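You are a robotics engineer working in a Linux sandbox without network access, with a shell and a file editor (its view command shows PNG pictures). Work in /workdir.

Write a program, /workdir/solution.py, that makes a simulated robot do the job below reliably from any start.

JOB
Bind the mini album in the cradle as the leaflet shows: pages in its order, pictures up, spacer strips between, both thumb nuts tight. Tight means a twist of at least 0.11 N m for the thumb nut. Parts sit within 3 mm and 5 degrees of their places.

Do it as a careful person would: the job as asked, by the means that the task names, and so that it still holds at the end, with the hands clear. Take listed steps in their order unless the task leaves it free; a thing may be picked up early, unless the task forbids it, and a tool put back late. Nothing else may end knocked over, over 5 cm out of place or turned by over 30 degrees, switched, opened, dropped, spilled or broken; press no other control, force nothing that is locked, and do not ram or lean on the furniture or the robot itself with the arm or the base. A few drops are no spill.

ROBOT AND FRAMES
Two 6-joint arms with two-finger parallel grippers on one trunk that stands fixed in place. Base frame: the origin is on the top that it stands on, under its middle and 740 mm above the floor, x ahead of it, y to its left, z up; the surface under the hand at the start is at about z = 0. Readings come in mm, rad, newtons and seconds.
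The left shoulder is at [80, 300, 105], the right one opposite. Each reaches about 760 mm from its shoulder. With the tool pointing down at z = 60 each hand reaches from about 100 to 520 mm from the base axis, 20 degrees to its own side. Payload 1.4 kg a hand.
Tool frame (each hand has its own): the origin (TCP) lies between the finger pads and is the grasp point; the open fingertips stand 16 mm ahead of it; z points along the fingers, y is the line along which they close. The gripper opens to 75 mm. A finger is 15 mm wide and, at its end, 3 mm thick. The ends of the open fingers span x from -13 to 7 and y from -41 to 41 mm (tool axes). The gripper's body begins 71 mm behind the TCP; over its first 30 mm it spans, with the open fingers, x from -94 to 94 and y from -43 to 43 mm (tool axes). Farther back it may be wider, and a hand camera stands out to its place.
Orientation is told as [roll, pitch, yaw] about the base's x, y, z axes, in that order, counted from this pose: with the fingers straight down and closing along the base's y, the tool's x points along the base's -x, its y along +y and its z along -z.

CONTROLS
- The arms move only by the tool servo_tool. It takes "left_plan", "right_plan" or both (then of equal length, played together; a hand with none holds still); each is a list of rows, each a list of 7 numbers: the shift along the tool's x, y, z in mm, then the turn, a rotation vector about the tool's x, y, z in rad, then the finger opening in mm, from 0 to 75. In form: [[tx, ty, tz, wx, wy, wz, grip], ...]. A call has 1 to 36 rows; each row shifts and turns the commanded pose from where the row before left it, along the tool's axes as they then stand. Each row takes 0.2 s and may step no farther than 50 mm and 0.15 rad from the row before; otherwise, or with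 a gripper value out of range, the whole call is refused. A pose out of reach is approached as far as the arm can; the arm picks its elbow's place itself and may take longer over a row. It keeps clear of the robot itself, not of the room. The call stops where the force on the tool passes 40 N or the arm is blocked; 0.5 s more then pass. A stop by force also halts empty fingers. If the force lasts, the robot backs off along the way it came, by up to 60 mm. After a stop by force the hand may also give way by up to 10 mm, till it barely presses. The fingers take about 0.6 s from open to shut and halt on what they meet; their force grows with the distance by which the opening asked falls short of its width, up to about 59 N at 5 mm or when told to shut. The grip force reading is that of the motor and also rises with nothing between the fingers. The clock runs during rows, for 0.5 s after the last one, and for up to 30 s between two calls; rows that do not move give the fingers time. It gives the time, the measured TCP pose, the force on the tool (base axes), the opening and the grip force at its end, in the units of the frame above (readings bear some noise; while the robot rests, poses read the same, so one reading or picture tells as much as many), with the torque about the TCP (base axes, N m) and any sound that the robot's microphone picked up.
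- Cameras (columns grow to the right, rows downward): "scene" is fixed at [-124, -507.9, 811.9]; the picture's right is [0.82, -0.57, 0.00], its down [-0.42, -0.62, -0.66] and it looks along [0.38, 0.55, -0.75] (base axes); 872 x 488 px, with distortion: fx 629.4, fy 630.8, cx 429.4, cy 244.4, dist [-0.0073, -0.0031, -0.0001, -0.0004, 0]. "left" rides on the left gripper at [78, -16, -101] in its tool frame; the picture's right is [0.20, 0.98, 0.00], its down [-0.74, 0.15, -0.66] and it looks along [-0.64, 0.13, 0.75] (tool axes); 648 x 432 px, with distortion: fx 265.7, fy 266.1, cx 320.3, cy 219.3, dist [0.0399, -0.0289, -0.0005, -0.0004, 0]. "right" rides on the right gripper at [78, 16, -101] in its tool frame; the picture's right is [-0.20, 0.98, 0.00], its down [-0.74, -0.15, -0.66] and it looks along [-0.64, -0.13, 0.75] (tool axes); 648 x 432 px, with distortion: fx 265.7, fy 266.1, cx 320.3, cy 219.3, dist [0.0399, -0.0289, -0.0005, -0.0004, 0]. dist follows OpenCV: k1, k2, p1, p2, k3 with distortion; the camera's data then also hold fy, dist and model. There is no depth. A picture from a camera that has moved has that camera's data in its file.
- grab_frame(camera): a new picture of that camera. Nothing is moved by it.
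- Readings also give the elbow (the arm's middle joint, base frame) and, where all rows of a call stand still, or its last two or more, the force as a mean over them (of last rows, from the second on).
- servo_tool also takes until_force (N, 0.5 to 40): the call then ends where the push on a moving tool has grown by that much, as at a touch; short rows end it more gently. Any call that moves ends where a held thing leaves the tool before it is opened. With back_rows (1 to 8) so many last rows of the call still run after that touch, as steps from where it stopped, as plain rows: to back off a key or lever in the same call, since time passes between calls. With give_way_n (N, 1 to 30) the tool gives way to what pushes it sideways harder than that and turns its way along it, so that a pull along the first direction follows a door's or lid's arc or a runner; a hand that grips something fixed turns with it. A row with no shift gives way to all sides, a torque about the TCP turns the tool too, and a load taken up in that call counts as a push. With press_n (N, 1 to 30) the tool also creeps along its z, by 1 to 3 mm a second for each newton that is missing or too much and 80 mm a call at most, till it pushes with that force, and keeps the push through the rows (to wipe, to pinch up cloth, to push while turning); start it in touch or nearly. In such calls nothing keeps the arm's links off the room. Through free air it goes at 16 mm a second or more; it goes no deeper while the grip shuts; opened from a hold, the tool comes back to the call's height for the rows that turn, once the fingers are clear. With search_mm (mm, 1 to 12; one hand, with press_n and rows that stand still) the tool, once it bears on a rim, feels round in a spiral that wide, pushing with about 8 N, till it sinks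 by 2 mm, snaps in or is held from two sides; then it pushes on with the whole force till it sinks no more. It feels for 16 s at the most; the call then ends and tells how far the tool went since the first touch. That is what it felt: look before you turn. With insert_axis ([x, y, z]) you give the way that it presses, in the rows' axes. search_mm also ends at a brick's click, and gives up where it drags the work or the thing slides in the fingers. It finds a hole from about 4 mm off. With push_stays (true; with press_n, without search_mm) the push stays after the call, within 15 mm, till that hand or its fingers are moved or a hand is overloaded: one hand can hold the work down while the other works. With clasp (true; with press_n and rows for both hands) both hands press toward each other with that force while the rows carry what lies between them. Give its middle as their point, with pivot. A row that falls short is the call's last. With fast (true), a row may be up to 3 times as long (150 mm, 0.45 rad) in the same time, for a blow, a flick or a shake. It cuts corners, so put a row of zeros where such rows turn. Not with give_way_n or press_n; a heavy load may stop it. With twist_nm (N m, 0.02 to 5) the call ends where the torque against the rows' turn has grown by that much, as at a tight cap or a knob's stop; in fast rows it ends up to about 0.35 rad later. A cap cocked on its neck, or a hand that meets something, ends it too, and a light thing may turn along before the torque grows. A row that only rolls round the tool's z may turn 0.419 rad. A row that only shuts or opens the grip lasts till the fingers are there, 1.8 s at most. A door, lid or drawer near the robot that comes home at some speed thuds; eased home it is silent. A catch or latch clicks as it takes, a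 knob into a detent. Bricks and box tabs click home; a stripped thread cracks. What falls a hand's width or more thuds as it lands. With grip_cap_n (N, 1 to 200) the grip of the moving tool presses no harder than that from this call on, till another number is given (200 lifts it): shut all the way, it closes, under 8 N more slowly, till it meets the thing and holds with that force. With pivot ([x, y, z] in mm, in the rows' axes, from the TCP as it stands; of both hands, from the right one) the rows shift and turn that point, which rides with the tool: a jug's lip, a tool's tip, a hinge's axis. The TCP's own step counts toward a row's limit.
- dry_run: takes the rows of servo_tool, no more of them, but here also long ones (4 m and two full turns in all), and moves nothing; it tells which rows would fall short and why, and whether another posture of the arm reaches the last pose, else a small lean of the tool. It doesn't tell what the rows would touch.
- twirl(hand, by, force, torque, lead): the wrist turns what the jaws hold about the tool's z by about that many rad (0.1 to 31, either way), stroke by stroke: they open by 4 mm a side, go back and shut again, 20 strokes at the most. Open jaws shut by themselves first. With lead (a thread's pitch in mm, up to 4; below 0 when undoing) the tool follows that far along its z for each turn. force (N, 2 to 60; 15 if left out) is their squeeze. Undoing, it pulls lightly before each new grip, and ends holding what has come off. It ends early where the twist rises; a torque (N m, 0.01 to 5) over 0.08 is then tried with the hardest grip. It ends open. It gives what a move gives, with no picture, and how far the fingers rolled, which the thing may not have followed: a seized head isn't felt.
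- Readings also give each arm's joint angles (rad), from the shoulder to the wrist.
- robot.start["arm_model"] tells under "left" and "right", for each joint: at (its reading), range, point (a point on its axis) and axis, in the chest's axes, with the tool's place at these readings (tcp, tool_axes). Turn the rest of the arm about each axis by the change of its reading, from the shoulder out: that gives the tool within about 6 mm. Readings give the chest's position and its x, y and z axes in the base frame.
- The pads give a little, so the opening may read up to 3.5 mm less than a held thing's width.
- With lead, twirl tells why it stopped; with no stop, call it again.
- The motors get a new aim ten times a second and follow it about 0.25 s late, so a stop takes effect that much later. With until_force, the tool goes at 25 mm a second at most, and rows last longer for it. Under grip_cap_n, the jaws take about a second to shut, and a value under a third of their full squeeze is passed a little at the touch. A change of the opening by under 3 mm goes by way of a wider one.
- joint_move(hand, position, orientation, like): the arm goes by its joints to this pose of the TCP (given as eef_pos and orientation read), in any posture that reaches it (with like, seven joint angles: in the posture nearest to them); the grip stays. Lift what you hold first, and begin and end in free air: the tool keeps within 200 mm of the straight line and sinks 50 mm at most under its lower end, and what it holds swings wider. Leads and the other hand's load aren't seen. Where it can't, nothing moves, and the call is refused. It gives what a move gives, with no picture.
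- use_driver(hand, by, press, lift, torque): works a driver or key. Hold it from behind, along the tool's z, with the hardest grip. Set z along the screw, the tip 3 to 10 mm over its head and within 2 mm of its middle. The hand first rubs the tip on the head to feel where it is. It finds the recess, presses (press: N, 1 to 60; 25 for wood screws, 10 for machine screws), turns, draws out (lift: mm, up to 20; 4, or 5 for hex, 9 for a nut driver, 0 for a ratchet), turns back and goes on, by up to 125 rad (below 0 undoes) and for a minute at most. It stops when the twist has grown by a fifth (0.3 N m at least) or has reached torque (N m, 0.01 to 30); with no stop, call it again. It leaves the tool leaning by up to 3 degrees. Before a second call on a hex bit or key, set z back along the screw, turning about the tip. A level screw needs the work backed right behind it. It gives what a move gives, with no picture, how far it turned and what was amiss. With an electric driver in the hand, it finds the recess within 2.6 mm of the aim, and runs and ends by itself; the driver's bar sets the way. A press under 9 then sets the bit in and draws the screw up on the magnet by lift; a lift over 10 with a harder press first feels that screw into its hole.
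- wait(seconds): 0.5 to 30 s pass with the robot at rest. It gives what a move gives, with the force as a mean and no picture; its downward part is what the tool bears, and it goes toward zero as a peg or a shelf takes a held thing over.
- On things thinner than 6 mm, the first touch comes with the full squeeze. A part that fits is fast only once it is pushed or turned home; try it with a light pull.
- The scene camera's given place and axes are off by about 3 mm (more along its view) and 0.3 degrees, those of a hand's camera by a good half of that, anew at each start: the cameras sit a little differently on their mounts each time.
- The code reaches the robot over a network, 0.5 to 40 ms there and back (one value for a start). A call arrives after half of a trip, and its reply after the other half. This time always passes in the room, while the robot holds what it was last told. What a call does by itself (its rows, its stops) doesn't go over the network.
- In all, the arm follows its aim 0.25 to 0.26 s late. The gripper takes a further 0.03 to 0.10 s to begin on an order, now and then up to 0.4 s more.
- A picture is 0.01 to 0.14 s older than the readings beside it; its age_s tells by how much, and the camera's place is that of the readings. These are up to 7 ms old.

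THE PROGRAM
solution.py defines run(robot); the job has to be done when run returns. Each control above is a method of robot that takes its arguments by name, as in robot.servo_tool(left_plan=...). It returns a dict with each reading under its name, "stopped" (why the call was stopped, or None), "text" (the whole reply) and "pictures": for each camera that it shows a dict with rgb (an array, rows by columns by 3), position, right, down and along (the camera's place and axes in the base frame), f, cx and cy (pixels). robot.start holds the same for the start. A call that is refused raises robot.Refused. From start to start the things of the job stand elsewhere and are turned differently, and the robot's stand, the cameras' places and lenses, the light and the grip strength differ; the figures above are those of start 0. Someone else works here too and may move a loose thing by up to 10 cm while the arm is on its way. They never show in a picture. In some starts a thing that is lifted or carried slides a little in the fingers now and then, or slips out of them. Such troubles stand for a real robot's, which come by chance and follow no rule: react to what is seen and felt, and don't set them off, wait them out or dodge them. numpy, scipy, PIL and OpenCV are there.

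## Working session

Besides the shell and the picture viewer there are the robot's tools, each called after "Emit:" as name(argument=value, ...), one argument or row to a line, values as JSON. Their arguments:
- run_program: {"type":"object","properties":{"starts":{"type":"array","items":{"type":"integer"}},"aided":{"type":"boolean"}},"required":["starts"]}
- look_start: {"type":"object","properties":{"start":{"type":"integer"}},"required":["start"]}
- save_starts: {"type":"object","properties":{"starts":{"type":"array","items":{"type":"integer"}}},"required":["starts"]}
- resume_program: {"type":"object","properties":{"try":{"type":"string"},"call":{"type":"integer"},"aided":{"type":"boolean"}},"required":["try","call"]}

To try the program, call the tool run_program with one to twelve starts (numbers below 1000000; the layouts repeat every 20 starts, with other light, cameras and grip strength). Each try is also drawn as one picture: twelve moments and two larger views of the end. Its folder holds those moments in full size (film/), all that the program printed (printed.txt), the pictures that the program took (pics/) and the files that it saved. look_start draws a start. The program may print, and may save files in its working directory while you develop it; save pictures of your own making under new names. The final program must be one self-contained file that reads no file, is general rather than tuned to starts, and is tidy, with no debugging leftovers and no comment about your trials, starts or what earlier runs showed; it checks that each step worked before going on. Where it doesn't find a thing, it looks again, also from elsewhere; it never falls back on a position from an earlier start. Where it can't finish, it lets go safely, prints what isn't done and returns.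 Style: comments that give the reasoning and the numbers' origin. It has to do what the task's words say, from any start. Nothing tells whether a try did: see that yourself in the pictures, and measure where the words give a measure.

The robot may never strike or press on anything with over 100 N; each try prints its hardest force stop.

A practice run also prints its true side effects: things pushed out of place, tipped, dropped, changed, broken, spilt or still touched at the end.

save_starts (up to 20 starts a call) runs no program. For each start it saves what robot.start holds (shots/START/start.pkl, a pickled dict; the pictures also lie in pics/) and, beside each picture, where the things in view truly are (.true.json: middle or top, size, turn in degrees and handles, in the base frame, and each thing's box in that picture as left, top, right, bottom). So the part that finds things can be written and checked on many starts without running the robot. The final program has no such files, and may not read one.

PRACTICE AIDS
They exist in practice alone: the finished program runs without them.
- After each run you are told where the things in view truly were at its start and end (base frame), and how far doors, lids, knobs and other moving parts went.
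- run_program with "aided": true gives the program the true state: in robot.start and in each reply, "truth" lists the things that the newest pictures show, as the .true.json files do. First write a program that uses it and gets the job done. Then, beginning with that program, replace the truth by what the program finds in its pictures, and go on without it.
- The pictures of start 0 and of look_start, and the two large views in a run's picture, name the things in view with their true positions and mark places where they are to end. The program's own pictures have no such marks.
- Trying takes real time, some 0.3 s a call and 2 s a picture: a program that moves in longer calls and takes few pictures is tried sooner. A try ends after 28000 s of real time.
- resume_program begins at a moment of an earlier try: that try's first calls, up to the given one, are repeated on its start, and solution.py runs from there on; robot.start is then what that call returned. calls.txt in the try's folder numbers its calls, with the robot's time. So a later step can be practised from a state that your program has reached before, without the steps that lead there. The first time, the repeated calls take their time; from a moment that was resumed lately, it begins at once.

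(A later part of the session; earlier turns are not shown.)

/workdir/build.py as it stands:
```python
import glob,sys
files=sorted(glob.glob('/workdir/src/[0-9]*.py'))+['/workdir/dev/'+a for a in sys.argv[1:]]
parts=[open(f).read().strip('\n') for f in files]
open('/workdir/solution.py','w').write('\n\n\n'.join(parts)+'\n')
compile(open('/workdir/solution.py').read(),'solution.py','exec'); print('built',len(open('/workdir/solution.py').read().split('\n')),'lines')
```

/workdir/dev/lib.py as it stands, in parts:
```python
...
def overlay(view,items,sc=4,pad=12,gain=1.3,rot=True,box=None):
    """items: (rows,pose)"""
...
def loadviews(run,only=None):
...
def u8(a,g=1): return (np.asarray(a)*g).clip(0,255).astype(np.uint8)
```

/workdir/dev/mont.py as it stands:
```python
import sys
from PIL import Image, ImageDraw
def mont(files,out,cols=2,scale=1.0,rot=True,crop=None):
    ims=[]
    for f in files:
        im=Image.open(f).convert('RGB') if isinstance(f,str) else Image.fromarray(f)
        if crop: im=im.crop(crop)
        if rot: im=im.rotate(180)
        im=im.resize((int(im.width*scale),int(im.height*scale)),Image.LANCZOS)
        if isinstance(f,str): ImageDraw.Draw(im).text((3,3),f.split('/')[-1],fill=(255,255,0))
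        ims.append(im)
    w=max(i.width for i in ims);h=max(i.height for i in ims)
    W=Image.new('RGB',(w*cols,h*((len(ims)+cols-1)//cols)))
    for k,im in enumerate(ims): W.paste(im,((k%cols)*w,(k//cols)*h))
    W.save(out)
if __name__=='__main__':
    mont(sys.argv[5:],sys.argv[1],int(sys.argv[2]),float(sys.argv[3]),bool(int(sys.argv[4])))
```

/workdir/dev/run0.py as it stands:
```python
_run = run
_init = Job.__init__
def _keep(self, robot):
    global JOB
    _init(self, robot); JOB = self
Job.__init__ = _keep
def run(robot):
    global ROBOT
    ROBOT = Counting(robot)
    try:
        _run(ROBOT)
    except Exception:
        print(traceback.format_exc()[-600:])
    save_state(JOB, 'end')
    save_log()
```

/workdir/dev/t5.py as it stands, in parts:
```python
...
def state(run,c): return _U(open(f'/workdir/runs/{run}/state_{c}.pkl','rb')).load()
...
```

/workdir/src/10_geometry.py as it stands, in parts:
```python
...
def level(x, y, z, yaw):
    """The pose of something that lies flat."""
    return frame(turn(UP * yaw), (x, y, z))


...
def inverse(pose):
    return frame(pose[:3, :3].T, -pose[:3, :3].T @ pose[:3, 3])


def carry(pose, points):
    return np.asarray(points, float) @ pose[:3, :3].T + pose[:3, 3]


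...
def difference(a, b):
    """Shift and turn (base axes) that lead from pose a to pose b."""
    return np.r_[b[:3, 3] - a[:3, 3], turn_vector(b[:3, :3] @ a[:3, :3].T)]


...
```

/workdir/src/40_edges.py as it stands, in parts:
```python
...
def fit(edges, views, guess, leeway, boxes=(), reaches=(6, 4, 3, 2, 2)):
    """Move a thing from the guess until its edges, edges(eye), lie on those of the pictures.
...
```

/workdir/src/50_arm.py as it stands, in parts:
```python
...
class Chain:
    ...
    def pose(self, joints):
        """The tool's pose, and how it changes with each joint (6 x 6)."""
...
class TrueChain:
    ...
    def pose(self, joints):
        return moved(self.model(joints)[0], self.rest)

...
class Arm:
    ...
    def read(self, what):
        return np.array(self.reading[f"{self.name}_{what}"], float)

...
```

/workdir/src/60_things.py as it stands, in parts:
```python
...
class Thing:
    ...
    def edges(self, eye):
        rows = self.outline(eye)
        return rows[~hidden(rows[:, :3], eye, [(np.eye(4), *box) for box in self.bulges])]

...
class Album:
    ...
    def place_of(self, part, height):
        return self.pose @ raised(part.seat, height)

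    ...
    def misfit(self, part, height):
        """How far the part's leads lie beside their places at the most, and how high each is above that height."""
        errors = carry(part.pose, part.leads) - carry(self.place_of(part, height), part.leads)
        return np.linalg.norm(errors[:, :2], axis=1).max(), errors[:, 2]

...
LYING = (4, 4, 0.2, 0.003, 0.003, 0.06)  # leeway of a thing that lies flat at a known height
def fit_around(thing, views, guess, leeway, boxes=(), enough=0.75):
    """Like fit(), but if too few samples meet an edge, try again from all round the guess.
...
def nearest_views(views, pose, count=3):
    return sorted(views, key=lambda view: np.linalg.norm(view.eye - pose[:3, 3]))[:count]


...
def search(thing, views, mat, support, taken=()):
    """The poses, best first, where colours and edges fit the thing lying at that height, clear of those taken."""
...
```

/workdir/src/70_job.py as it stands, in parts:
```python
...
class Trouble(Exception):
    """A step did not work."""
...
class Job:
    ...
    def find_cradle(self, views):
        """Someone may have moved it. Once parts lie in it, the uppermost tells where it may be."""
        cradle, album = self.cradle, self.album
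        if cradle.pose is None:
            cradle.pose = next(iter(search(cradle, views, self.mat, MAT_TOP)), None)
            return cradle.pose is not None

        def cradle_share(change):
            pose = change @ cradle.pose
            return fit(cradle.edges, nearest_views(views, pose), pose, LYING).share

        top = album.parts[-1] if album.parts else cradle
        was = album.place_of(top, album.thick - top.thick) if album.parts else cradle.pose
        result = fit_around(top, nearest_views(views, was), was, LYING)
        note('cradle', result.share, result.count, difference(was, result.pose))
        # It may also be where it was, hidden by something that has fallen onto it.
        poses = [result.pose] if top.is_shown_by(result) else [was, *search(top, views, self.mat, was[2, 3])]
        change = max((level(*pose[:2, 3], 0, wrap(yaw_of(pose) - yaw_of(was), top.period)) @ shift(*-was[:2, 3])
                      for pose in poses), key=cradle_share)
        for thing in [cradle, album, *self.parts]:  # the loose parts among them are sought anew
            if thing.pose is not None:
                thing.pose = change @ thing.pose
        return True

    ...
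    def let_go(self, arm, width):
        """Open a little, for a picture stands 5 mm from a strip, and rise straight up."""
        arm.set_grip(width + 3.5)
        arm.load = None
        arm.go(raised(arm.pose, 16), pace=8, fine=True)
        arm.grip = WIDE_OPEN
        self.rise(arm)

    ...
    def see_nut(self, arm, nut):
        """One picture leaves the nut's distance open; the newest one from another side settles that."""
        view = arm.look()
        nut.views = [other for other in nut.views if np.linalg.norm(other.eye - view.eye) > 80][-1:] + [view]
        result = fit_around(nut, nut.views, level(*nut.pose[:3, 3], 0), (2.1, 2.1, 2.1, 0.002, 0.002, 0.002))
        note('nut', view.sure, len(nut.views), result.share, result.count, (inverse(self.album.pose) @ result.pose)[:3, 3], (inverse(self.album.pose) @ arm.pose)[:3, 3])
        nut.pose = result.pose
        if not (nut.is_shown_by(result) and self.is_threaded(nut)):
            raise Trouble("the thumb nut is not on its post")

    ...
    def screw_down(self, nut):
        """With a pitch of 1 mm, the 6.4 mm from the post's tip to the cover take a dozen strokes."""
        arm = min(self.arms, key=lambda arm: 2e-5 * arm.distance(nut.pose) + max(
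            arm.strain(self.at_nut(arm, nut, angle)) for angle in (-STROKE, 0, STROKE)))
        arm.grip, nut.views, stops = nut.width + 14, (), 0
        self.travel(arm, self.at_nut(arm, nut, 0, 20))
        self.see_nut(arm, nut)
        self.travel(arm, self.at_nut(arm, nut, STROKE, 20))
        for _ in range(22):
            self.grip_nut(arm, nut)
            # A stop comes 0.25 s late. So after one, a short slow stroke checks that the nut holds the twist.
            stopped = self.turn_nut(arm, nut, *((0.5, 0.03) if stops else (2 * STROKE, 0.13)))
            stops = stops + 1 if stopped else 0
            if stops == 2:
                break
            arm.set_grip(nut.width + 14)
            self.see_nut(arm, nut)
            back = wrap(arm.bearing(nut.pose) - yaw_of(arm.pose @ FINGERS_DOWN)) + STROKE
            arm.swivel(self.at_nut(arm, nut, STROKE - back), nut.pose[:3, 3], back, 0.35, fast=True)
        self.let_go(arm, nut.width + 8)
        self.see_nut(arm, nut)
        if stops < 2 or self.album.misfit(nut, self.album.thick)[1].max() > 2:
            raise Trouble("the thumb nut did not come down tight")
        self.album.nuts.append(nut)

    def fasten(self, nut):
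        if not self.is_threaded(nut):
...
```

View /workdir/pics/t5.png

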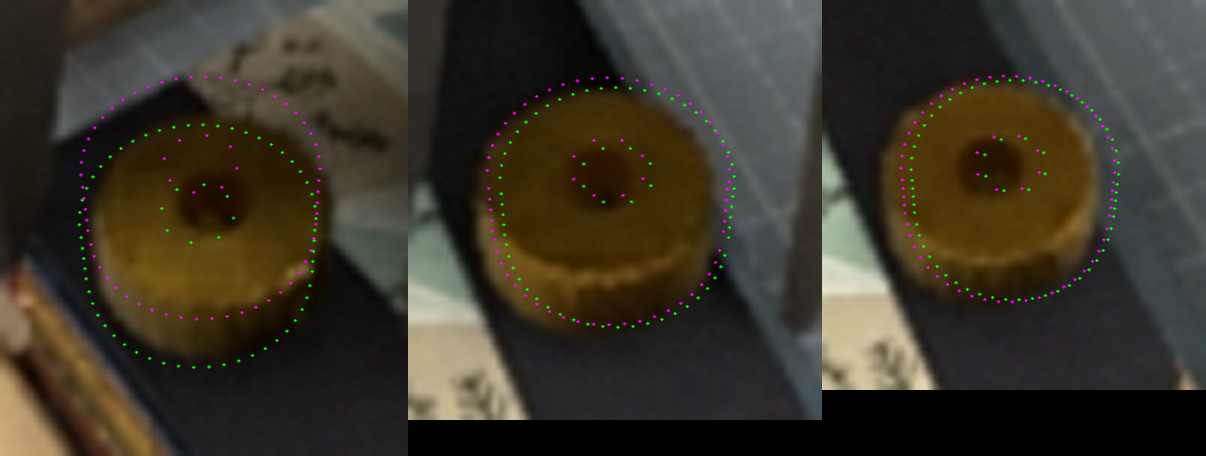

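```bash
cd /workdir/dev; python - <<'EOF'
from t5 import *
run='035_start44'; job=state(run,688)
V=loadviews(run,set(range(260,273)))
A=job.album; top=A.parts[-1]; was=A.place_of(top,A.thick-top.thick); print(was[:3,3],len(A.nuts))
ims=[]
for views in (V[260:266],V[267:273]):
    near=nearest_views(views,was)
    for lee in (LYING,(4,4,0.5,0.03,0.003,0.06)):
      for boxes in ((),[b for n in job.nuts for b in n.boxes(n.pose)]):
        r=fit(top.edges,near,was,lee,boxes); r2=fit_around(top,near,was,lee,boxes)
        print([v.index for v in near],r.share,r.count,difference(was,r.pose)*[1,1,1,57,57,57],r2.share,difference(was,r2.pose)[:3])
    c=fit(job.cradle.edges,near,job.cradle.pose,LYING); print('cradle',c.share,c.count,difference(job.cradle.pose,c.pose))
    if not ims:
      for v in near: ims.append(overlay(v,[(top.edges(carry(inverse(was),v.eye)),was)],sc=3,pad=14))
h=max(i.shape[0] for i in ims); ims=[np.pad(i,((0,h-i.shape[0]),(0,0),(0,0))) for i in ims]
cv2.imwrite('/workdir/pics/t5.png',np.hstack(ims)[...,::-1])
EOF
```

```text
[280.19  69.41  64.2 ] 1
[265, 262, 261] 0.7241379310344828 290 [ 0.01 -0.    0.04 -0.01 -0.01  0.1 ] 0.7241379310344828 [ 0.01 -0.    0.04]
[265, 262, 261] 0.9470588235294117 170 [-0.    0.01  0.02 -0.02 -0.01  0.08] 0.9470588235294117 [-0.    0.01  0.02]
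[265, 262, 261] 0.7370242214532872 289 [ 0.02 -0.02  0.13 -0.01 -0.36  0.1 ] 0.7370242214532872 [ 0.02 -0.02  0.13]
[265, 262, 261] 0.9404761904761905 168 [-0.01 -0.01  0.06 -0.01 -0.15  0.06] 0.9404761904761905 [-0.01 -0.01  0.06]
cradle 0.7843971631205674 705 [ 0.47  0.4   0.04  0.    0.   -0.  ]
[272, 269, 268] 0.7227722772277227 303 [ 0.02 -0.    0.08 -0.01 -0.02  0.03] 0.7227722772277227 [ 0.02 -0.    0.08]
[272, 269, 268] 0.9074074074074074 162 [ 0.   -0.    0.05 -0.01 -0.01 -0.06] 0.9074074074074074 [ 0.   -0.    0.05]
[272, 269, 268] 0.7475083056478405 301 [ 0.04 -0.01  0.18 -0.   -0.36  0.02] 0.7475083056478405 [ 0.04 -0.01  0.18]
[272, 269, 268] 0.9006211180124224 161 [-0.   -0.02  0.11 -0.   -0.2  -0.06] 0.9006211180124224 [-0.   -0.02  0.11]
cradle 0.7773167358229599 723 [ 0.39  0.46  0.04  0.    0.   -0.  ]
```

View /workdir/pics/t5.png

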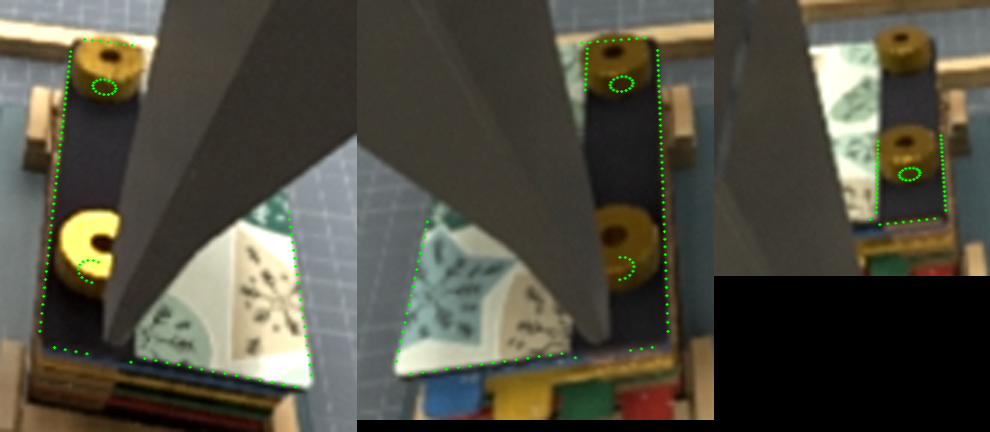

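```bash
cd /workdir; python - <<'EOF'
p='src/70_job.py'; s=open(p).read()
def rep(a,b):
    global s
    assert s.count(a)==1,(a,s.count(a)); s=s.replace(a,b)
rep("result = fit_around(top, nearest_views(views, was), was, LYING)","result = fit_around(top, nearest_views(views, was), was, LYING, enough=top.least_share)")
rep("result = fit_around(nut, nut.views, level(*nut.pose[:3, 3], 0), (2.1, 2.1, 2.1, 0.002, 0.002, 0.002))","result = fit_around(nut, nut.views, level(*nut.pose[:3, 3], 0), (2.1, 2.1, 2.1, 0.002, 0.002, 0.002), enough=0.6)")
rep('''        self.let_go(arm, nut.width + 8)
        self.see_nut(arm, nut)
        if stops < 2 or self.album.misfit(nut, self.album.thick)[1].max() > 2:
            raise Trouble("the thumb nut did not come down tight")
        self.album.nuts.append(nut)
''','''        self.let_go(arm, nut.width + 8)
        if stops < 2 or self.album.misfit(nut, self.album.thick)[1].max() > 2:
            raise Trouble("the thumb nut did not come down tight")
        nut.views = ()  # the last twist may have shifted the album in the cradle
        self.see_nut(arm, nut)
        self.album.nuts.append(nut)
''')
open(p,'w').write(s)
EOF
python build.py hooks.py run0.py drop1.py
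```

```text
built 1950 lines
```

Emit:
run_program(
  starts=[43,9,138,10,11,12,16,17],
  aided=true,
)

```text
start 43: the program ran to its end; ended at 813 s after 549 calls; force stops 0; side effects: none; picture: runs/039_start43/film.png
truly, at the start (base frame, mm): binding cradle middle [280.0, 20.0, 23.0], turned -90.0 degrees; post cover middle [275.0, -295.0, 42.0], turned -90.0 degrees; spacer strip middle [232.0, -145.0, 22.0], turned -89.0 degrees; album page middle [385.0, 181.0, 23.0], turned -87.0 degrees; spacer strip middle [286.0, -145.0, 22.0], turned -92.0 degrees; album page middle [275.0, 331.0, 23.0], turned -89.0 degrees; spacer strip middle [340.0, -145.0, 22.0], turned -90.0 degrees; album page middle [385.0, 331.0, 23.0], turned -91.0 degrees; spacer strip middle [394.0, -145.0, 22.0], turned -88.0 degrees; album page middle [275.0, 181.0, 23.0], turned -93.0 degrees; spacer strip middle [448.0, -145.0, 22.0], turned -91.0 degrees; patterned cover middle [385.0, -295.0, 22.0], turned -92.0 degrees; thumb nut middle [410.0, 55.0, 14.0], turned 90.0 degrees; thumb nut middle [410.0, -15.0, 14.0], turned 90.0 degrees; drying rest middle [330.0, -295.0, 14.0], turned -90.0 degrees; drying rest middle [330.0, 335.0, 14.0], turned -90.0 degrees
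truly, at the end (base frame, mm): binding cradle middle [280.0, 20.0, 23.0], turned -90.0 degrees; post cover middle [280.0, 21.0, 54.0], turned -90.0 degrees; spacer strip middle [299.0, 20.0, 37.0], turned -90.0 degrees; album page middle [281.0, 15.0, 42.0], turned -90.0 degrees; spacer strip middle [286.0, -145.0, 22.0], turned -92.0 degrees; album page middle [281.0, 17.0, 48.0], turned -90.0 degrees; spacer strip middle [299.0, 21.0, 50.0], turned -90.0 degrees; album page middle [280.0, 17.0, 54.0], turned -90.0 degrees; spacer strip middle [300.0, 20.0, 43.0], turned 90.0 degrees; album page middle [275.0, 181.0, 23.0], turned -93.0 degrees; spacer strip middle [329.0, -58.0, 18.0], turned -180.0 degrees; patterned cover middle [385.0, -295.0, 22.0], turned -92.0 degrees; thumb nut middle [410.0, 55.0, 14.0], turned 90.0 degrees; thumb nut middle [410.0, -15.0, 14.0], turned 90.0 degrees; drying rest middle [330.0, 335.0, 14.0], turned -90.0 degrees; drying rest middle [330.0, -295.0, 14.0], turned -90.0 degrees
Trouble: the post cover has slipped out of the fingers.
Trouble: the red page has slipped out of the fingers.
Trouble: the album is no longer where it was.
Trouble: the spacer strip has slipped out of the fingers.
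Trouble: the spacer strip is no longer where it was.
Trouble: the spacer strip is no longer where it was.
Trouble: the spacer strip is no longer where it was.
Trouble: the spacer strip is no longer where it was.
Stopped: 5 attempts at the spacer strip have failed.
Not done: patterned cover, blue page, spacer strip, spacer strip, thumb nut, thumb nut.

start 9: the program ran to its end; ended at 911 s after 682 calls; force stops 0; side effects: none; picture: runs/039_start9/film.png
truly, at the start (base frame, mm): binding cradle middle [230.0, -30.0, 23.0], turned -90.0 degrees; post cover middle [225.0, -345.0, 42.0], turned -90.0 degrees; spacer strip middle [182.0, -195.0, 22.0], turned -89.0 degrees; album page middle [335.0, 131.0, 23.0], turned -87.0 degrees; spacer strip middle [236.0, -195.0, 22.0], turned -92.0 degrees; album page middle [225.0, 281.0, 23.0], turned -89.0 degrees; spacer strip middle [290.0, -195.0, 22.0], turned -90.0 degrees; album page middle [335.0, 281.0, 23.0], turned -91.0 degrees; spacer strip middle [344.0, -195.0, 22.0], turned -88.0 degrees; album page middle [225.0, 131.0, 23.0], turned -93.0 degrees; spacer strip middle [398.0, -195.0, 22.0], turned -91.0 degrees; patterned cover middle [335.0, -345.0, 22.0], turned -92.0 degrees; thumb nut middle [360.0, 5.0, 14.0], turned 90.0 degrees; thumb nut middle [360.0, -65.0, 14.0], turned 90.0 degrees; drying rest middle [280.0, 285.0, 14.0], turned -90.0 degrees; drying rest middle [280.0, -345.0, 14.0], turned -90.0 degrees
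truly, at the end (base frame, mm): binding cradle middle [230.0, -30.0, 23.0], turned -90.0 degrees; post cover middle [231.0, -30.0, 54.0], turned -90.0 degrees; spacer strip middle [250.0, -29.0, 50.0], turned -90.0 degrees; album page middle [231.0, -34.0, 42.0], turned -90.0 degrees; spacer strip middle [249.0, -30.0, 56.0], turned -90.0 degrees; album page middle [231.0, -34.0, 48.0], turned -90.0 degrees; spacer strip middle [250.0, -29.0, 43.0], turned -90.0 degrees; album page middle [231.0, -34.0, 54.0], turned -90.0 degrees; album page middle [230.0, -35.0, 60.0], turned -90.0 degrees; spacer strip middle [250.0, -29.0, 63.0], turned -90.0 degrees; patterned cover middle [231.0, -30.0, 65.0], turned -90.0 degrees; thumb nut middle [360.0, 5.0, 14.0], turned 90.0 degrees; thumb nut middle [472.0, 69.0, 6.0], turned 32.0 degrees; drying rest middle [280.0, -345.0, 14.0], turned -90.0 degrees; drying rest middle [280.0, 285.0, 14.0], turned -90.0 degrees; drying rest middle [290.0, -195.0, 14.0], turned -90.0 degrees
Trouble: the post cover has slipped out of the fingers.
Trouble: the spacer strip has slipped out of the fingers.
Trouble: the spacer strip is no longer where it was.
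Trouble: the spacer strip is no longer where it was.
Trouble: the spacer strip is no longer where it was.
Trouble: the yellow page has slipped out of the fingers.
Trouble: the album is no longer where it was.
Trouble: the thumb nut has slipped out of the fingers.
Trouble: the fingers met something beside the thumb nut.
Trouble: the thumb nut is no longer where it was.
Trouble: the fingers did not close on the thumb nut.
Trouble: the thumb nut is no longer where it was.
Stopped: 5 attempts at the thumb nut have failed.
Not done: thumb nut, thumb nut.

start 138: the program ran to its end; ended at 459 s after 249 calls; force stops 0; side effects: none; picture: runs/039_start138/film.png
truly, at the start (base frame, mm): binding cradle middle [230.0, 20.0, 23.0], turned -90.0 degrees; post cover middle [225.0, -295.0, 42.0], turned -90.0 degrees; spacer strip middle [182.0, -145.0, 22.0], turned -89.0 degrees; album page middle [335.0, 181.0, 23.0], turned -87.0 degrees; spacer strip middle [236.0, -145.0, 22.0], turned -92.0 degrees; album page middle [225.0, 331.0, 23.0], turned -89.0 degrees; spacer strip middle [290.0, -145.0, 22.0], turned -90.0 degrees; album page middle [335.0, 331.0, 23.0], turned -91.0 degrees; spacer strip middle [344.0, -145.0, 22.0], turned -88.0 degrees; album page middle [225.0, 181.0, 23.0], turned -93.0 degrees; spacer strip middle [398.0, -145.0, 22.0], turned -91.0 degrees; patterned cover middle [335.0, -295.0, 22.0], turned -92.0 degrees; thumb nut middle [360.0, 55.0, 14.0], turned 90.0 degrees; thumb nut middle [360.0, -15.0, 14.0], turned 90.0 degrees; drying rest middle [280.0, -295.0, 14.0], turned -90.0 degrees; drying rest middle [280.0, 335.0, 14.0], turned -90.0 degrees
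truly, at the end (base frame, mm): binding cradle middle [230.0, 23.0, 23.0], turned -89.0 degrees; post cover middle [230.0, 23.0, 54.0], turned -89.0 degrees; spacer strip middle [182.0, -149.0, 22.0], turned -89.0 degrees; album page middle [335.0, 181.0, 23.0], turned -87.0 degrees; spacer strip middle [236.0, -149.0, 22.0], turned -92.0 degrees; album page middle [225.0, 331.0, 23.0], turned -89.0 degrees; spacer strip middle [300.0, -141.0, 22.0], turned -76.0 degrees; album page middle [335.0, 331.0, 23.0], turned -91.0 degrees; spacer strip middle [274.0, -76.0, 10.0], turned 4.0 degrees; album page middle [225.0, 181.0, 23.0], turned -93.0 degrees; spacer strip middle [398.0, -148.0, 22.0], turned -91.0 degrees; patterned cover middle [335.0, -295.0, 22.0], turned -92.0 degrees; thumb nut middle [360.0, 55.0, 14.0], turned 90.0 degrees; thumb nut middle [360.0, -15.0, 14.0], turned 90.0 degrees; drying rest middle [280.0, 335.0, 14.0], turned -90.0 degrees; drying rest middle [280.0, -295.0, 14.0], turned -90.0 degrees
Trouble: the post cover has slipped out of the fingers.
Trouble: the spacer strip has slipped out of the fingers.
Trouble: the spacer strip is no longer where it was.
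Trouble: the spacer strip is no longer where it was.
Trouble: the spacer strip is no longer where it was.
Trouble: the spacer strip is no longer where it was.
Stopped: 5 attempts at the spacer strip have failed.
Not done: patterned cover, red page, yellow page, green page, blue page, spacer strip, spacer strip, spacer strip, spacer strip, spacer strip, thumb nut, thumb nut.

start 10: the program ran to its end; ended at 1713 s after 1185 calls; force stops 0; side effects: none; picture: runs/039_start10/film.png
truly, at the start (base frame, mm): binding cradle middle [230.0, 20.0, 23.0], turned -90.0 degrees; post cover middle [225.0, -295.0, 42.0], turned -90.0 degrees; spacer strip middle [182.0, -145.0, 22.0], turned -89.0 degrees; album page middle [335.0, 181.0, 23.0], turned -87.0 degrees; spacer strip middle [236.0, -145.0, 22.0], turned -92.0 degrees; album page middle [225.0, 331.0, 23.0], turned -89.0 degrees; spacer strip middle [290.0, -145.0, 22.0], turned -90.0 degrees; album page middle [335.0, 331.0, 23.0], turned -91.0 degrees; spacer strip middle [344.0, -145.0, 22.0], turned -88.0 degrees; album page middle [225.0, 181.0, 23.0], turned -93.0 degrees; spacer strip middle [398.0, -145.0, 22.0], turned -91.0 degrees; patterned cover middle [335.0, -295.0, 22.0], turned -92.0 degrees; thumb nut middle [360.0, 55.0, 14.0], turned 90.0 degrees; thumb nut middle [374.0, -17.0, 14.0], turned 154.0 degrees; drying rest middle [280.0, -295.0, 14.0], turned -90.0 degrees; drying rest middle [280.0, 335.0, 14.0], turned -90.0 degrees
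truly, at the end (base frame, mm): binding cradle middle [230.0, 19.0, 23.0], turned -90.0 degrees; post cover middle [230.0, 19.0, 54.0], turned -89.0 degrees; spacer strip middle [249.0, 20.0, 43.0], turned -90.0 degrees; album page middle [230.0, 14.0, 42.0], turned -90.0 degrees; spacer strip middle [249.0, 20.0, 56.0], turned -90.0 degrees; album page middle [230.0, 14.0, 48.0], turned -90.0 degrees; spacer strip middle [249.0, 20.0, 50.0], turned -90.0 degrees; album page middle [230.0, 15.0, 54.0], turned -90.0 degrees; spacer strip middle [249.0, 19.0, 37.0], turned 90.0 degrees; album page middle [229.0, 14.0, 61.0], turned -90.0 degrees; spacer strip middle [248.0, 20.0, 62.0], turned -90.0 degrees; patterned cover middle [229.0, 20.0, 65.0], turned -90.0 degrees; thumb nut middle [360.0, 55.0, 14.0], turned 90.0 degrees; thumb nut middle [248.0, 54.0, 73.0], turned -4.0 degrees; drying rest middle [280.0, 335.0, 14.0], turned -90.0 degrees; drying rest middle [280.0, -295.0, 14.0], turned -90.0 degrees
Trouble: the album is no longer where it was.
Trouble: the blue page has slipped out of the fingers.
Trouble: the spacer strip has slipped out of the fingers.
Trouble: the patterned cover has slipped out of the fingers.
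Trouble: the thumb nut has slipped out of the fingers.
Trouble: the fingers did not close on the thumb nut.
Trouble: the thumb nut did not come down tight.
Trouble: the thumb nut did not come down tight.
Trouble: the thumb nut did not come down tight.
Stopped: 5 attempts at the thumb nut have failed.
Not done: thumb nut, thumb nut.

start 11: the program ran to its end; ended at 683 s after 477 calls; force stops 0; side effects: none; picture: runs/039_start11/film.png
truly, at the start (base frame, mm): binding cradle middle [230.0, 20.0, 23.0], turned -90.0 degrees; post cover middle [225.0, -295.0, 42.0], turned -90.0 degrees; spacer strip middle [182.0, -145.0, 22.0], turned -89.0 degrees; album page middle [335.0, 181.0, 23.0], turned -87.0 degrees; spacer strip middle [236.0, -145.0, 22.0], turned -92.0 degrees; album page middle [225.0, 331.0, 23.0], turned -89.0 degrees; spacer strip middle [290.0, -145.0, 22.0], turned -90.0 degrees; album page middle [335.0, 331.0, 23.0], turned -91.0 degrees; spacer strip middle [344.0, -145.0, 22.0], turned -88.0 degrees; album page middle [225.0, 181.0, 23.0], turned -93.0 degrees; spacer strip middle [398.0, -145.0, 22.0], turned -91.0 degrees; patterned cover middle [335.0, -295.0, 22.0], turned -92.0 degrees; thumb nut middle [360.0, 55.0, 14.0], turned 90.0 degrees; thumb nut middle [360.0, -15.0, 14.0], turned 90.0 degrees; drying rest middle [280.0, 335.0, 14.0], turned -90.0 degrees; drying rest middle [280.0, -295.0, 14.0], turned -90.0 degrees
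truly, at the end (base frame, mm): binding cradle middle [230.0, 20.0, 23.0], turned -90.0 degrees; post cover middle [231.0, 21.0, 54.0], turned -90.0 degrees; spacer strip middle [250.0, 20.0, 43.0], turned -90.0 degrees; album page middle [231.0, 15.0, 42.0], turned -90.0 degrees; spacer strip middle [236.0, -145.0, 22.0], turned -92.0 degrees; album page middle [231.0, 16.0, 48.0], turned -90.0 degrees; spacer strip middle [250.0, 21.0, 50.0], turned -90.0 degrees; album page middle [230.0, 15.0, 54.0], turned -90.0 degrees; spacer strip middle [250.0, 20.0, 37.0], turned 90.0 degrees; album page middle [225.0, 180.0, 23.0], turned -93.0 degrees; spacer strip middle [282.0, -69.0, 10.0], turned 177.0 degrees; patterned cover middle [335.0, -295.0, 22.0], turned -92.0 degrees; thumb nut middle [360.0, 55.0, 14.0], turned 90.0 degrees; thumb nut middle [360.0, -15.0, 14.0], turned 90.0 degrees; drying rest middle [280.0, 335.0, 14.0], turned -90.0 degrees; drying rest middle [280.0, -295.0, 14.0], turned -90.0 degrees
Trouble: the album is no longer where it was.
Trouble: the green page has slipped out of the fingers.
Trouble: the spacer strip has slipped out of the fingers.
Trouble: the fingers met something beside the spacer strip.
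Trouble: the fingers met something beside the spacer strip.
Trouble: the fingers met something beside the spacer strip.
Trouble: the fingers met something beside the spacer strip.
Stopped: 5 attempts at the spacer strip have failed.
Not done: patterned cover, blue page, spacer strip, spacer strip, thumb nut, thumb nut.

start 12: the program ran to its end; ended at 1159 s after 849 calls; force stops 0; side effects: none; picture: runs/039_start12/film.png
truly, at the start (base frame, mm): binding cradle middle [240.0, 9.0, 23.0], turned 165.0 degrees; post cover middle [225.0, -295.0, 42.0], turned -90.0 degrees; spacer strip middle [182.0, -145.0, 22.0], turned -89.0 degrees; album page middle [335.0, 181.0, 23.0], turned -87.0 degrees; spacer strip middle [236.0, -145.0, 22.0], turned -92.0 degrees; album page middle [225.0, 331.0, 23.0], turned -89.0 degrees; spacer strip middle [290.0, -145.0, 22.0], turned -90.0 degrees; album page middle [335.0, 331.0, 23.0], turned -91.0 degrees; spacer strip middle [344.0, -145.0, 22.0], turned -88.0 degrees; album page middle [225.0, 181.0, 23.0], turned -93.0 degrees; spacer strip middle [398.0, -145.0, 22.0], turned -91.0 degrees; patterned cover middle [335.0, -295.0, 22.0], turned -92.0 degrees; thumb nut middle [360.0, 55.0, 14.0], turned 90.0 degrees; thumb nut middle [360.0, -15.0, 14.0], turned 90.0 degrees; drying rest middle [280.0, 335.0, 14.0], turned -90.0 degrees; drying rest middle [280.0, -295.0, 14.0], turned -90.0 degrees
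truly, at the end (base frame, mm): binding cradle middle [240.0, 9.0, 23.0], turned 165.0 degrees; post cover middle [240.0, 9.0, 54.0], turned -16.0 degrees; album page middle [245.0, 8.0, 42.0], turned -15.0 degrees; album page middle [245.0, 7.0, 48.0], turned -15.0 degrees; album page middle [245.0, 7.0, 55.0], turned -15.0 degrees; album page middle [245.0, 8.0, 61.0], turned -15.0 degrees; patterned cover middle [240.0, 8.0, 66.0], turned -16.0 degrees; thumb nut middle [212.0, 36.0, 74.0], turned 18.0 degrees; thumb nut middle [279.0, 18.0, 74.0], turned 75.0 degrees; drying rest middle [280.0, 335.0, 14.0], turned -90.0 degrees; drying rest middle [280.0, -295.0, 14.0], turned -90.0 degrees; drying rest middle [280.0, 185.0, 14.0], turned -90.0 degrees; drying rest middle [290.0, -145.0, 14.0], turned -90.0 degrees; napkin middle [208.0, -732.0, 23.0], its own corners [[228.0, -704.0, 2.0], [259.0, -773.0, 20.0], [283.0, -785.0, 47.0], [115.0, -799.0, 0.0]], 27% lying open; project board middle [290.0, 20.0, 4.0], turned -90.0 degrees; pen pot middle [595.0, -535.0, 49.0], turned 90.0 degrees
Trouble: the spacer strip has slipped out of the fingers.
Trouble: the album is no longer where it was.
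Trouble: the yellow page has slipped out of the fingers.
Trouble: the patterned cover has slipped out of the fingers.
Trouble: the thumb nut is no longer where it was.
Trouble: the thumb nut has slipped out of the fingers.
The album is bound and both nuts are tight.

start 16: the program ran to its end; ended at 761 s after 526 calls; force stops 0; side effects: none; picture: runs/039_start16/film.png
truly, at the start (base frame, mm): binding cradle middle [230.0, 20.0, 23.0], turned -90.0 degrees; post cover middle [225.0, -295.0, 42.0], turned -90.0 degrees; spacer strip middle [182.0, -145.0, 22.0], turned -89.0 degrees; album page middle [335.0, 181.0, 23.0], turned -87.0 degrees; spacer strip middle [236.0, -145.0, 22.0], turned -92.0 degrees; album page middle [225.0, 331.0, 23.0], turned -89.0 degrees; spacer strip middle [290.0, -145.0, 22.0], turned -90.0 degrees; album page middle [335.0, 331.0, 23.0], turned -91.0 degrees; spacer strip middle [344.0, -145.0, 22.0], turned -88.0 degrees; album page middle [225.0, 181.0, 23.0], turned -93.0 degrees; spacer strip middle [398.0, -145.0, 22.0], turned -91.0 degrees; patterned cover middle [335.0, -295.0, 22.0], turned -92.0 degrees; thumb nut middle [360.0, 55.0, 14.0], turned 90.0 degrees; thumb nut middle [360.0, -15.0, 14.0], turned 90.0 degrees; drying rest middle [280.0, 335.0, 14.0], turned -90.0 degrees; drying rest middle [280.0, -295.0, 14.0], turned -90.0 degrees
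truly, at the end (base frame, mm): binding cradle middle [230.0, 20.0, 23.0], turned -90.0 degrees; post cover middle [231.0, 20.0, 54.0], turned -90.0 degrees; spacer strip middle [250.0, 20.0, 37.0], turned -90.0 degrees; album page middle [231.0, 16.0, 42.0], turned -90.0 degrees; spacer strip middle [250.0, 21.0, 56.0], turned -90.0 degrees; album page middle [231.0, 15.0, 48.0], turned -90.0 degrees; spacer strip middle [250.0, 21.0, 50.0], turned -90.0 degrees; album page middle [231.0, 16.0, 54.0], turned -90.0 degrees; spacer strip middle [250.0, 20.0, 43.0], turned 90.0 degrees; album page middle [135.0, 82.0, 11.0], turned -88.0 degrees; spacer strip middle [398.0, -145.0, 22.0], turned -91.0 degrees; patterned cover middle [335.0, -295.0, 22.0], turned -92.0 degrees; thumb nut middle [360.0, 55.0, 14.0], turned 90.0 degrees; thumb nut middle [360.0, -15.0, 14.0], turned 90.0 degrees; drying rest middle [280.0, 335.0, 14.0], turned -90.0 degrees; drying rest middle [280.0, -295.0, 14.0], turned -90.0 degrees
Trouble: the album is no longer where it was.
Trouble: the yellow page is not in sight.
Trouble: the blue page has slipped out of the fingers.
Trouble: the blue page is not to be found.
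Trouble: the blue page is not to be found.
Trouble: the blue page is not to be found.
Trouble: the blue page is not to be found.
Stopped: 5 attempts at the blue page have failed.
Not done: patterned cover, blue page, spacer strip, thumb nut, thumb nut.

start 17: the program ran to its end; ended at 819 s after 665 calls; force stops 0; side effects: none; picture: runs/039_start17/film.png
truly, at the start (base frame, mm): binding cradle middle [230.0, 20.0, 23.0], turned -90.0 degrees; post cover middle [225.0, -295.0, 42.0], turned -90.0 degrees; spacer strip middle [182.0, -145.0, 22.0], turned -89.0 degrees; album page middle [335.0, 181.0, 23.0], turned -87.0 degrees; spacer strip middle [236.0, -145.0, 22.0], turned -92.0 degrees; album page middle [225.0, 331.0, 23.0], turned -89.0 degrees; spacer strip middle [290.0, -145.0, 22.0], turned -90.0 degrees; album page middle [335.0, 331.0, 23.0], turned -91.0 degrees; spacer strip middle [344.0, -145.0, 22.0], turned -88.0 degrees; album page middle [225.0, 181.0, 23.0], turned -93.0 degrees; spacer strip middle [398.0, -145.0, 22.0], turned -91.0 degrees; patterned cover middle [335.0, -295.0, 22.0], turned -92.0 degrees; thumb nut middle [368.0, 65.0, 14.0], turned -97.0 degrees; thumb nut middle [372.0, 3.0, 14.0], turned -136.0 degrees; drying rest middle [280.0, 335.0, 14.0], turned -90.0 degrees; drying rest middle [280.0, -295.0, 14.0], turned -90.0 degrees
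truly, at the end (base frame, mm): binding cradle middle [230.0, 20.0, 23.0], turned -90.0 degrees; post cover middle [231.0, 20.0, 54.0], turned -90.0 degrees; spacer strip middle [250.0, 20.0, 37.0], turned -90.0 degrees; album page middle [231.0, 16.0, 42.0], turned -90.0 degrees; album page middle [231.0, 16.0, 48.0], turned -91.0 degrees; spacer strip middle [250.0, 20.0, 50.0], turned -91.0 degrees; album page middle [230.0, 16.0, 54.0], turned -90.0 degrees; spacer strip middle [250.0, 21.0, 43.0], turned -90.0 degrees; album page middle [231.0, 16.0, 60.0], turned -90.0 degrees; patterned cover middle [230.0, 21.0, 65.0], turned -90.0 degrees; thumb nut middle [462.0, 150.0, 10.0], turned -6.0 degrees; thumb nut middle [372.0, 3.0, 14.0], turned -136.0 degrees; drying rest middle [280.0, 335.0, 14.0], turned -90.0 degrees; drying rest middle [280.0, -295.0, 14.0], turned -90.0 degrees; drying rest middle [280.0, 185.0, 14.0], turned -90.0 degrees; drying rest middle [290.0, -145.0, 14.0], turned -90.0 degrees
Trouble: the spacer strip has slipped out of the fingers.
Trouble: the album is no longer where it was.
Trouble: the blue page has slipped out of the fingers.
Trouble: the patterned cover has slipped out of the fingers.
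Trouble: the thumb nut has slipped out of the fingers.
Trouble: the fingers met something beside the thumb nut.
Trouble: the thumb nut is no longer where it was.
Trouble: the thumb nut is no longer where it was.
Trouble: the fingers met something beside the thumb nut.
Stopped: 5 attempts at the thumb nut have failed.
Not done: thumb nut, thumb nut.
```

```bash
cd /workdir; for s in 43 138 11; do echo == $s; awk '/DROP spacer/{f=1} f' runs/039_start$s/notes.txt | grep -v "search\|^.*found" | head -22 | cut -c1-200; done
```

```text
== 43
#145 c356 479s DROP spacer strip 0.58 ([299.0, 21.0, 50.0], -90.0, 1, [48.0, 52.0])
#145 c357 483s TROUBLE the spacer strip has slipped out of the fingers
#151 c374 503s cradle 0.83 367 [-0.82 0.85 0.14 0.01 0.04 -0.09]
#151 c374 503s left on album spacer strip 0.24 92 [-0.16 -0.1 1.36 -0.59 -2.3 0.01]
#163 c400 545s cradle 0.80 526 [-0.14 -0.03 0.11 -0.07 -0.06 0.01]
#163 c402 562s PLAN spacer strip right 0.02 [ 1. -0. 0.]
#164 c404 566s lying spacer strip True 0.47 128 [ 5.25 -7.21 0. 0. 0. 0.17]
#164 c404 566s TROUBLE the spacer strip is no longer where it was
#170 c420 586s cradle 0.84 341 [ 0.12 -0.09 0.15 -0.02 0.02 -0.03]
#182 c446 627s cradle 0.82 514 [-0.08 -0.32 0.13 0.01 -0.06 0.03]
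#182 c448 640s PLAN spacer strip right 0.02 [ 1. -0. 0.]
#183 c450 644s lying spacer strip True 0.46 128 [ 5.45 -7.25 0.01 0. -0. 0.15]
#183 c450 644s TROUBLE the spacer strip is no longer where it was
#189 c466 664s cradle 0.85 351 [ 0.04 0.5 0.16 0.02 0.01 -0.04]
#201 c492 704s cradle 0.80 518 [-0.08 -0.08 0.13 -0.08 -0.06 0.05]
#201 c494 718s PLAN spacer strip right 0.02 [ 1. -0. 0.]
#202 c496 721s lying spacer strip True 0.45 128 [-0.21 1.01 -0.01 0. -0. -0.1 ]
#202 c496 721s TROUBLE the spacer strip is no longer where it was
#208 c512 742s cradle 0.84 370 [ 0.11 0.11 0.13 -0. 0.04 -0.01]
#220 c538 784s cradle 0.81 520 [-0.11 -0.13 0.13 -0.09 -0.07 0.01]
#220 c540 801s PLAN spacer strip right 0.02 [ 1. -0. 0.]
#221 c542 804s lying spacer strip True 0.43 128 [ 4.88 -7.16 0.01 0. -0. 0.1 ]
== 138
#49 c122 222s DROP spacer strip 0.52 ([273.0, -62.0, 16.0], 5.0, 44, [8.0, 25.0])
#49 c123 226s TROUBLE the spacer strip has slipped out of the fingers
#55 c140 246s cradle 0.84 617 [ 0.19 0.38 0.05 0. -0.03 0.35]
#55 c140 246s left on album spacer strip 0.27 139 [-0.16 -0.15 -3.59 0.39 0.01 0.02]
#67 c166 291s cradle 0.86 807 [-0.04 -0.07 0.13 -0.02 -0.01 -0.06]
#67 c166 291s fallen spacer strip [273. -59.72 14.64] 40.37
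#67 c168 319s PLAN spacer strip right 0.01 [ 1. -0. 0.]
#68 c170 322s lying spacer strip True 1.00 128 [ 0.05 0.08 0.14 -0. -0.03 0.02]
#69 c172 324s lying spacer strip True 0.88 115 [ 0.1 -0.11 -0.02 -0.01 0.02 -0.05]
#69 c172 324s grasp error [-0.13 0.81 -9.03] [ 1. -4.7 8. ]
#69 c173 325s STOP servo_tool stopped in row 2 (right hand): the force on the tool changed by as much as was asked; the commanded pose now lies on the row's line, as far along as the tool got
#70 c174 325s lying spacer strip True 0.60 103 [ 0.01 4.64 3.93 -0.04 0.42 -0.5 ]
#70 c174 325s TROUBLE the spacer strip is no longer where it was
#76 c190 347s cradle 0.87 608 [ 0.16 2.71 0.09 -0.01 -0.04 0.89]
#76 c192 361s PLAN spacer strip right 0.01 [ 1. -0. 0.]
#77 c194 366s lying spacer strip True 0.66 128 [ 1.17 -5.14 0.03 -0. -0.01 0.01]
#78 c196 368s lying spacer strip True 0.67 124 [ 0.77 -2.8 0. -0. -0. 0.01]
#78 c196 368s grasp error [ 2.13 -3.76 -4.56] [0. 0.9 1.9]
#79 c198 368s lying spacer strip True 0.59 105 [ 0.55 -2.23 0.01 0.02 0. -0. ]
#79 c198 368s TROUBLE the spacer strip is no longer where it was
#85 c214 387s cradle 0.87 620 [ 0.04 0.03 0.09 -0.01 -0.02 0.05]
#85 c216 403s PLAN spacer strip right 0.01 [ 1. -0. 0.]
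== 11
#161 c380 517s DROP spacer strip 0.55 ([250.0, 21.0, 50.0], -90.0, 1, [48.0, 52.0])
#161 c381 521s TROUBLE the spacer strip has slipped out of the fingers
#167 c398 541s cradle 0.83 358 [-0.49 -0.33 0.17 -0.01 0.01 -0.12]
#167 c398 541s left on album spacer strip 0.22 95 [-0.19 -0.12 -3.64 -0.16 -4.86 0.4 ]
#167 c400 554s PLAN spacer strip right 0.01 [ 1. -0. 0.]
#168 c402 557s lying spacer strip True 1.00 111 [ 0.05 -0.12 0.01 -0. 0.01 -0.16]
#168 c403 559s STOP servo_tool stopped in row 4 (right hand): the force on the tool changed by as much as was asked; the commanded pose now lies on the row's line, as far along as the tool got
#169 c404 559s lying spacer strip True 0.99 128 [-0.04 0.1 0.03 -0.01 -0. 0.11]
#169 c404 559s grasp error [ 2.88 1.17 -14.16] [-2.3 -3. 0.7]
#169 c404 559s TROUBLE the fingers met something beside the spacer strip
#175 c420 580s cradle 0.80 346 [-0.01 0.03 0.12 -0. 0.03 -0.02]
#175 c422 592s PLAN spacer strip right 0.01 [ 1. -0. 0.]
#176 c424 596s lying spacer strip True 1.00 127 [ 0.04 -0.06 0.02 -0.01 0.01 -0.06]
#176 c425 598s STOP servo_tool stopped in row 4 (right hand): the force on the tool changed by as much as was asked; the commanded pose now lies on the row's line, as far along as the tool got
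#177 c426 598s lying spacer strip True 1.00 128 [-0.04 0.07 0.03 -0.01 0.01 0.03]
#177 c426 598s grasp error [ 0.77 1.93 -14.28] [-2.6 -3.3 1.8]
#177 c426 598s TROUBLE the fingers met something beside the spacer strip
#183 c442 619s cradle 0.83 363 [-0. -0.06 0.18 -0. 0. -0.01]
#183 c444 631s PLAN spacer strip right 0.01 [ 1. -0. 0.]
#184 c446 635s lying spacer strip True 0.99 128 [ 0.11 -0.07 0.03 -0.01 0.02 -0.08]
#184 c447 637s STOP servo_tool stopped in row 4 (right hand): the force on the tool changed by as much as was asked; the commanded pose now lies on the row's line, as far along as the tool got
#185 c448 637s lying spacer strip True 0.98 121 [-0.09 0.05 0.03 -0.01 0.01 0.06]
```

```bash
cd /workdir/dev; cat > t11.py <<'EOF'
from lib import *
import re
def idx(run,pat,k=0):
    return [int(l.split()[0][1:]) for l in open(f'/workdir/runs/{run}/notes.txt') if re.search(pat,l)][k]
if __name__=='__main__':
    ims=[]
    for run,ks in (('039_start43',(-1,-2)),('039_start138',(-1,-2)),('039_start11',(-1,-2))):
        for k in ks:
            i=idx(run,'TROUBLE',k); v=loadviews(run,{i})[i]; ims.append(u8(v.rgb,1.2)); print(run,i,v.where)
    mont(ims,'/workdir/pics/t11.png',2,1.0)
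EOF
python t11.py
```

```text
039_start43 221 see_lying<reach_for
039_start43 202 see_lying<reach_for
039_start138 95 see_lying<reach_for
039_start138 87 see_lying<reach_for
039_start11 193 see_lying<reach_for
039_start11 185 see_lying<reach_for
```

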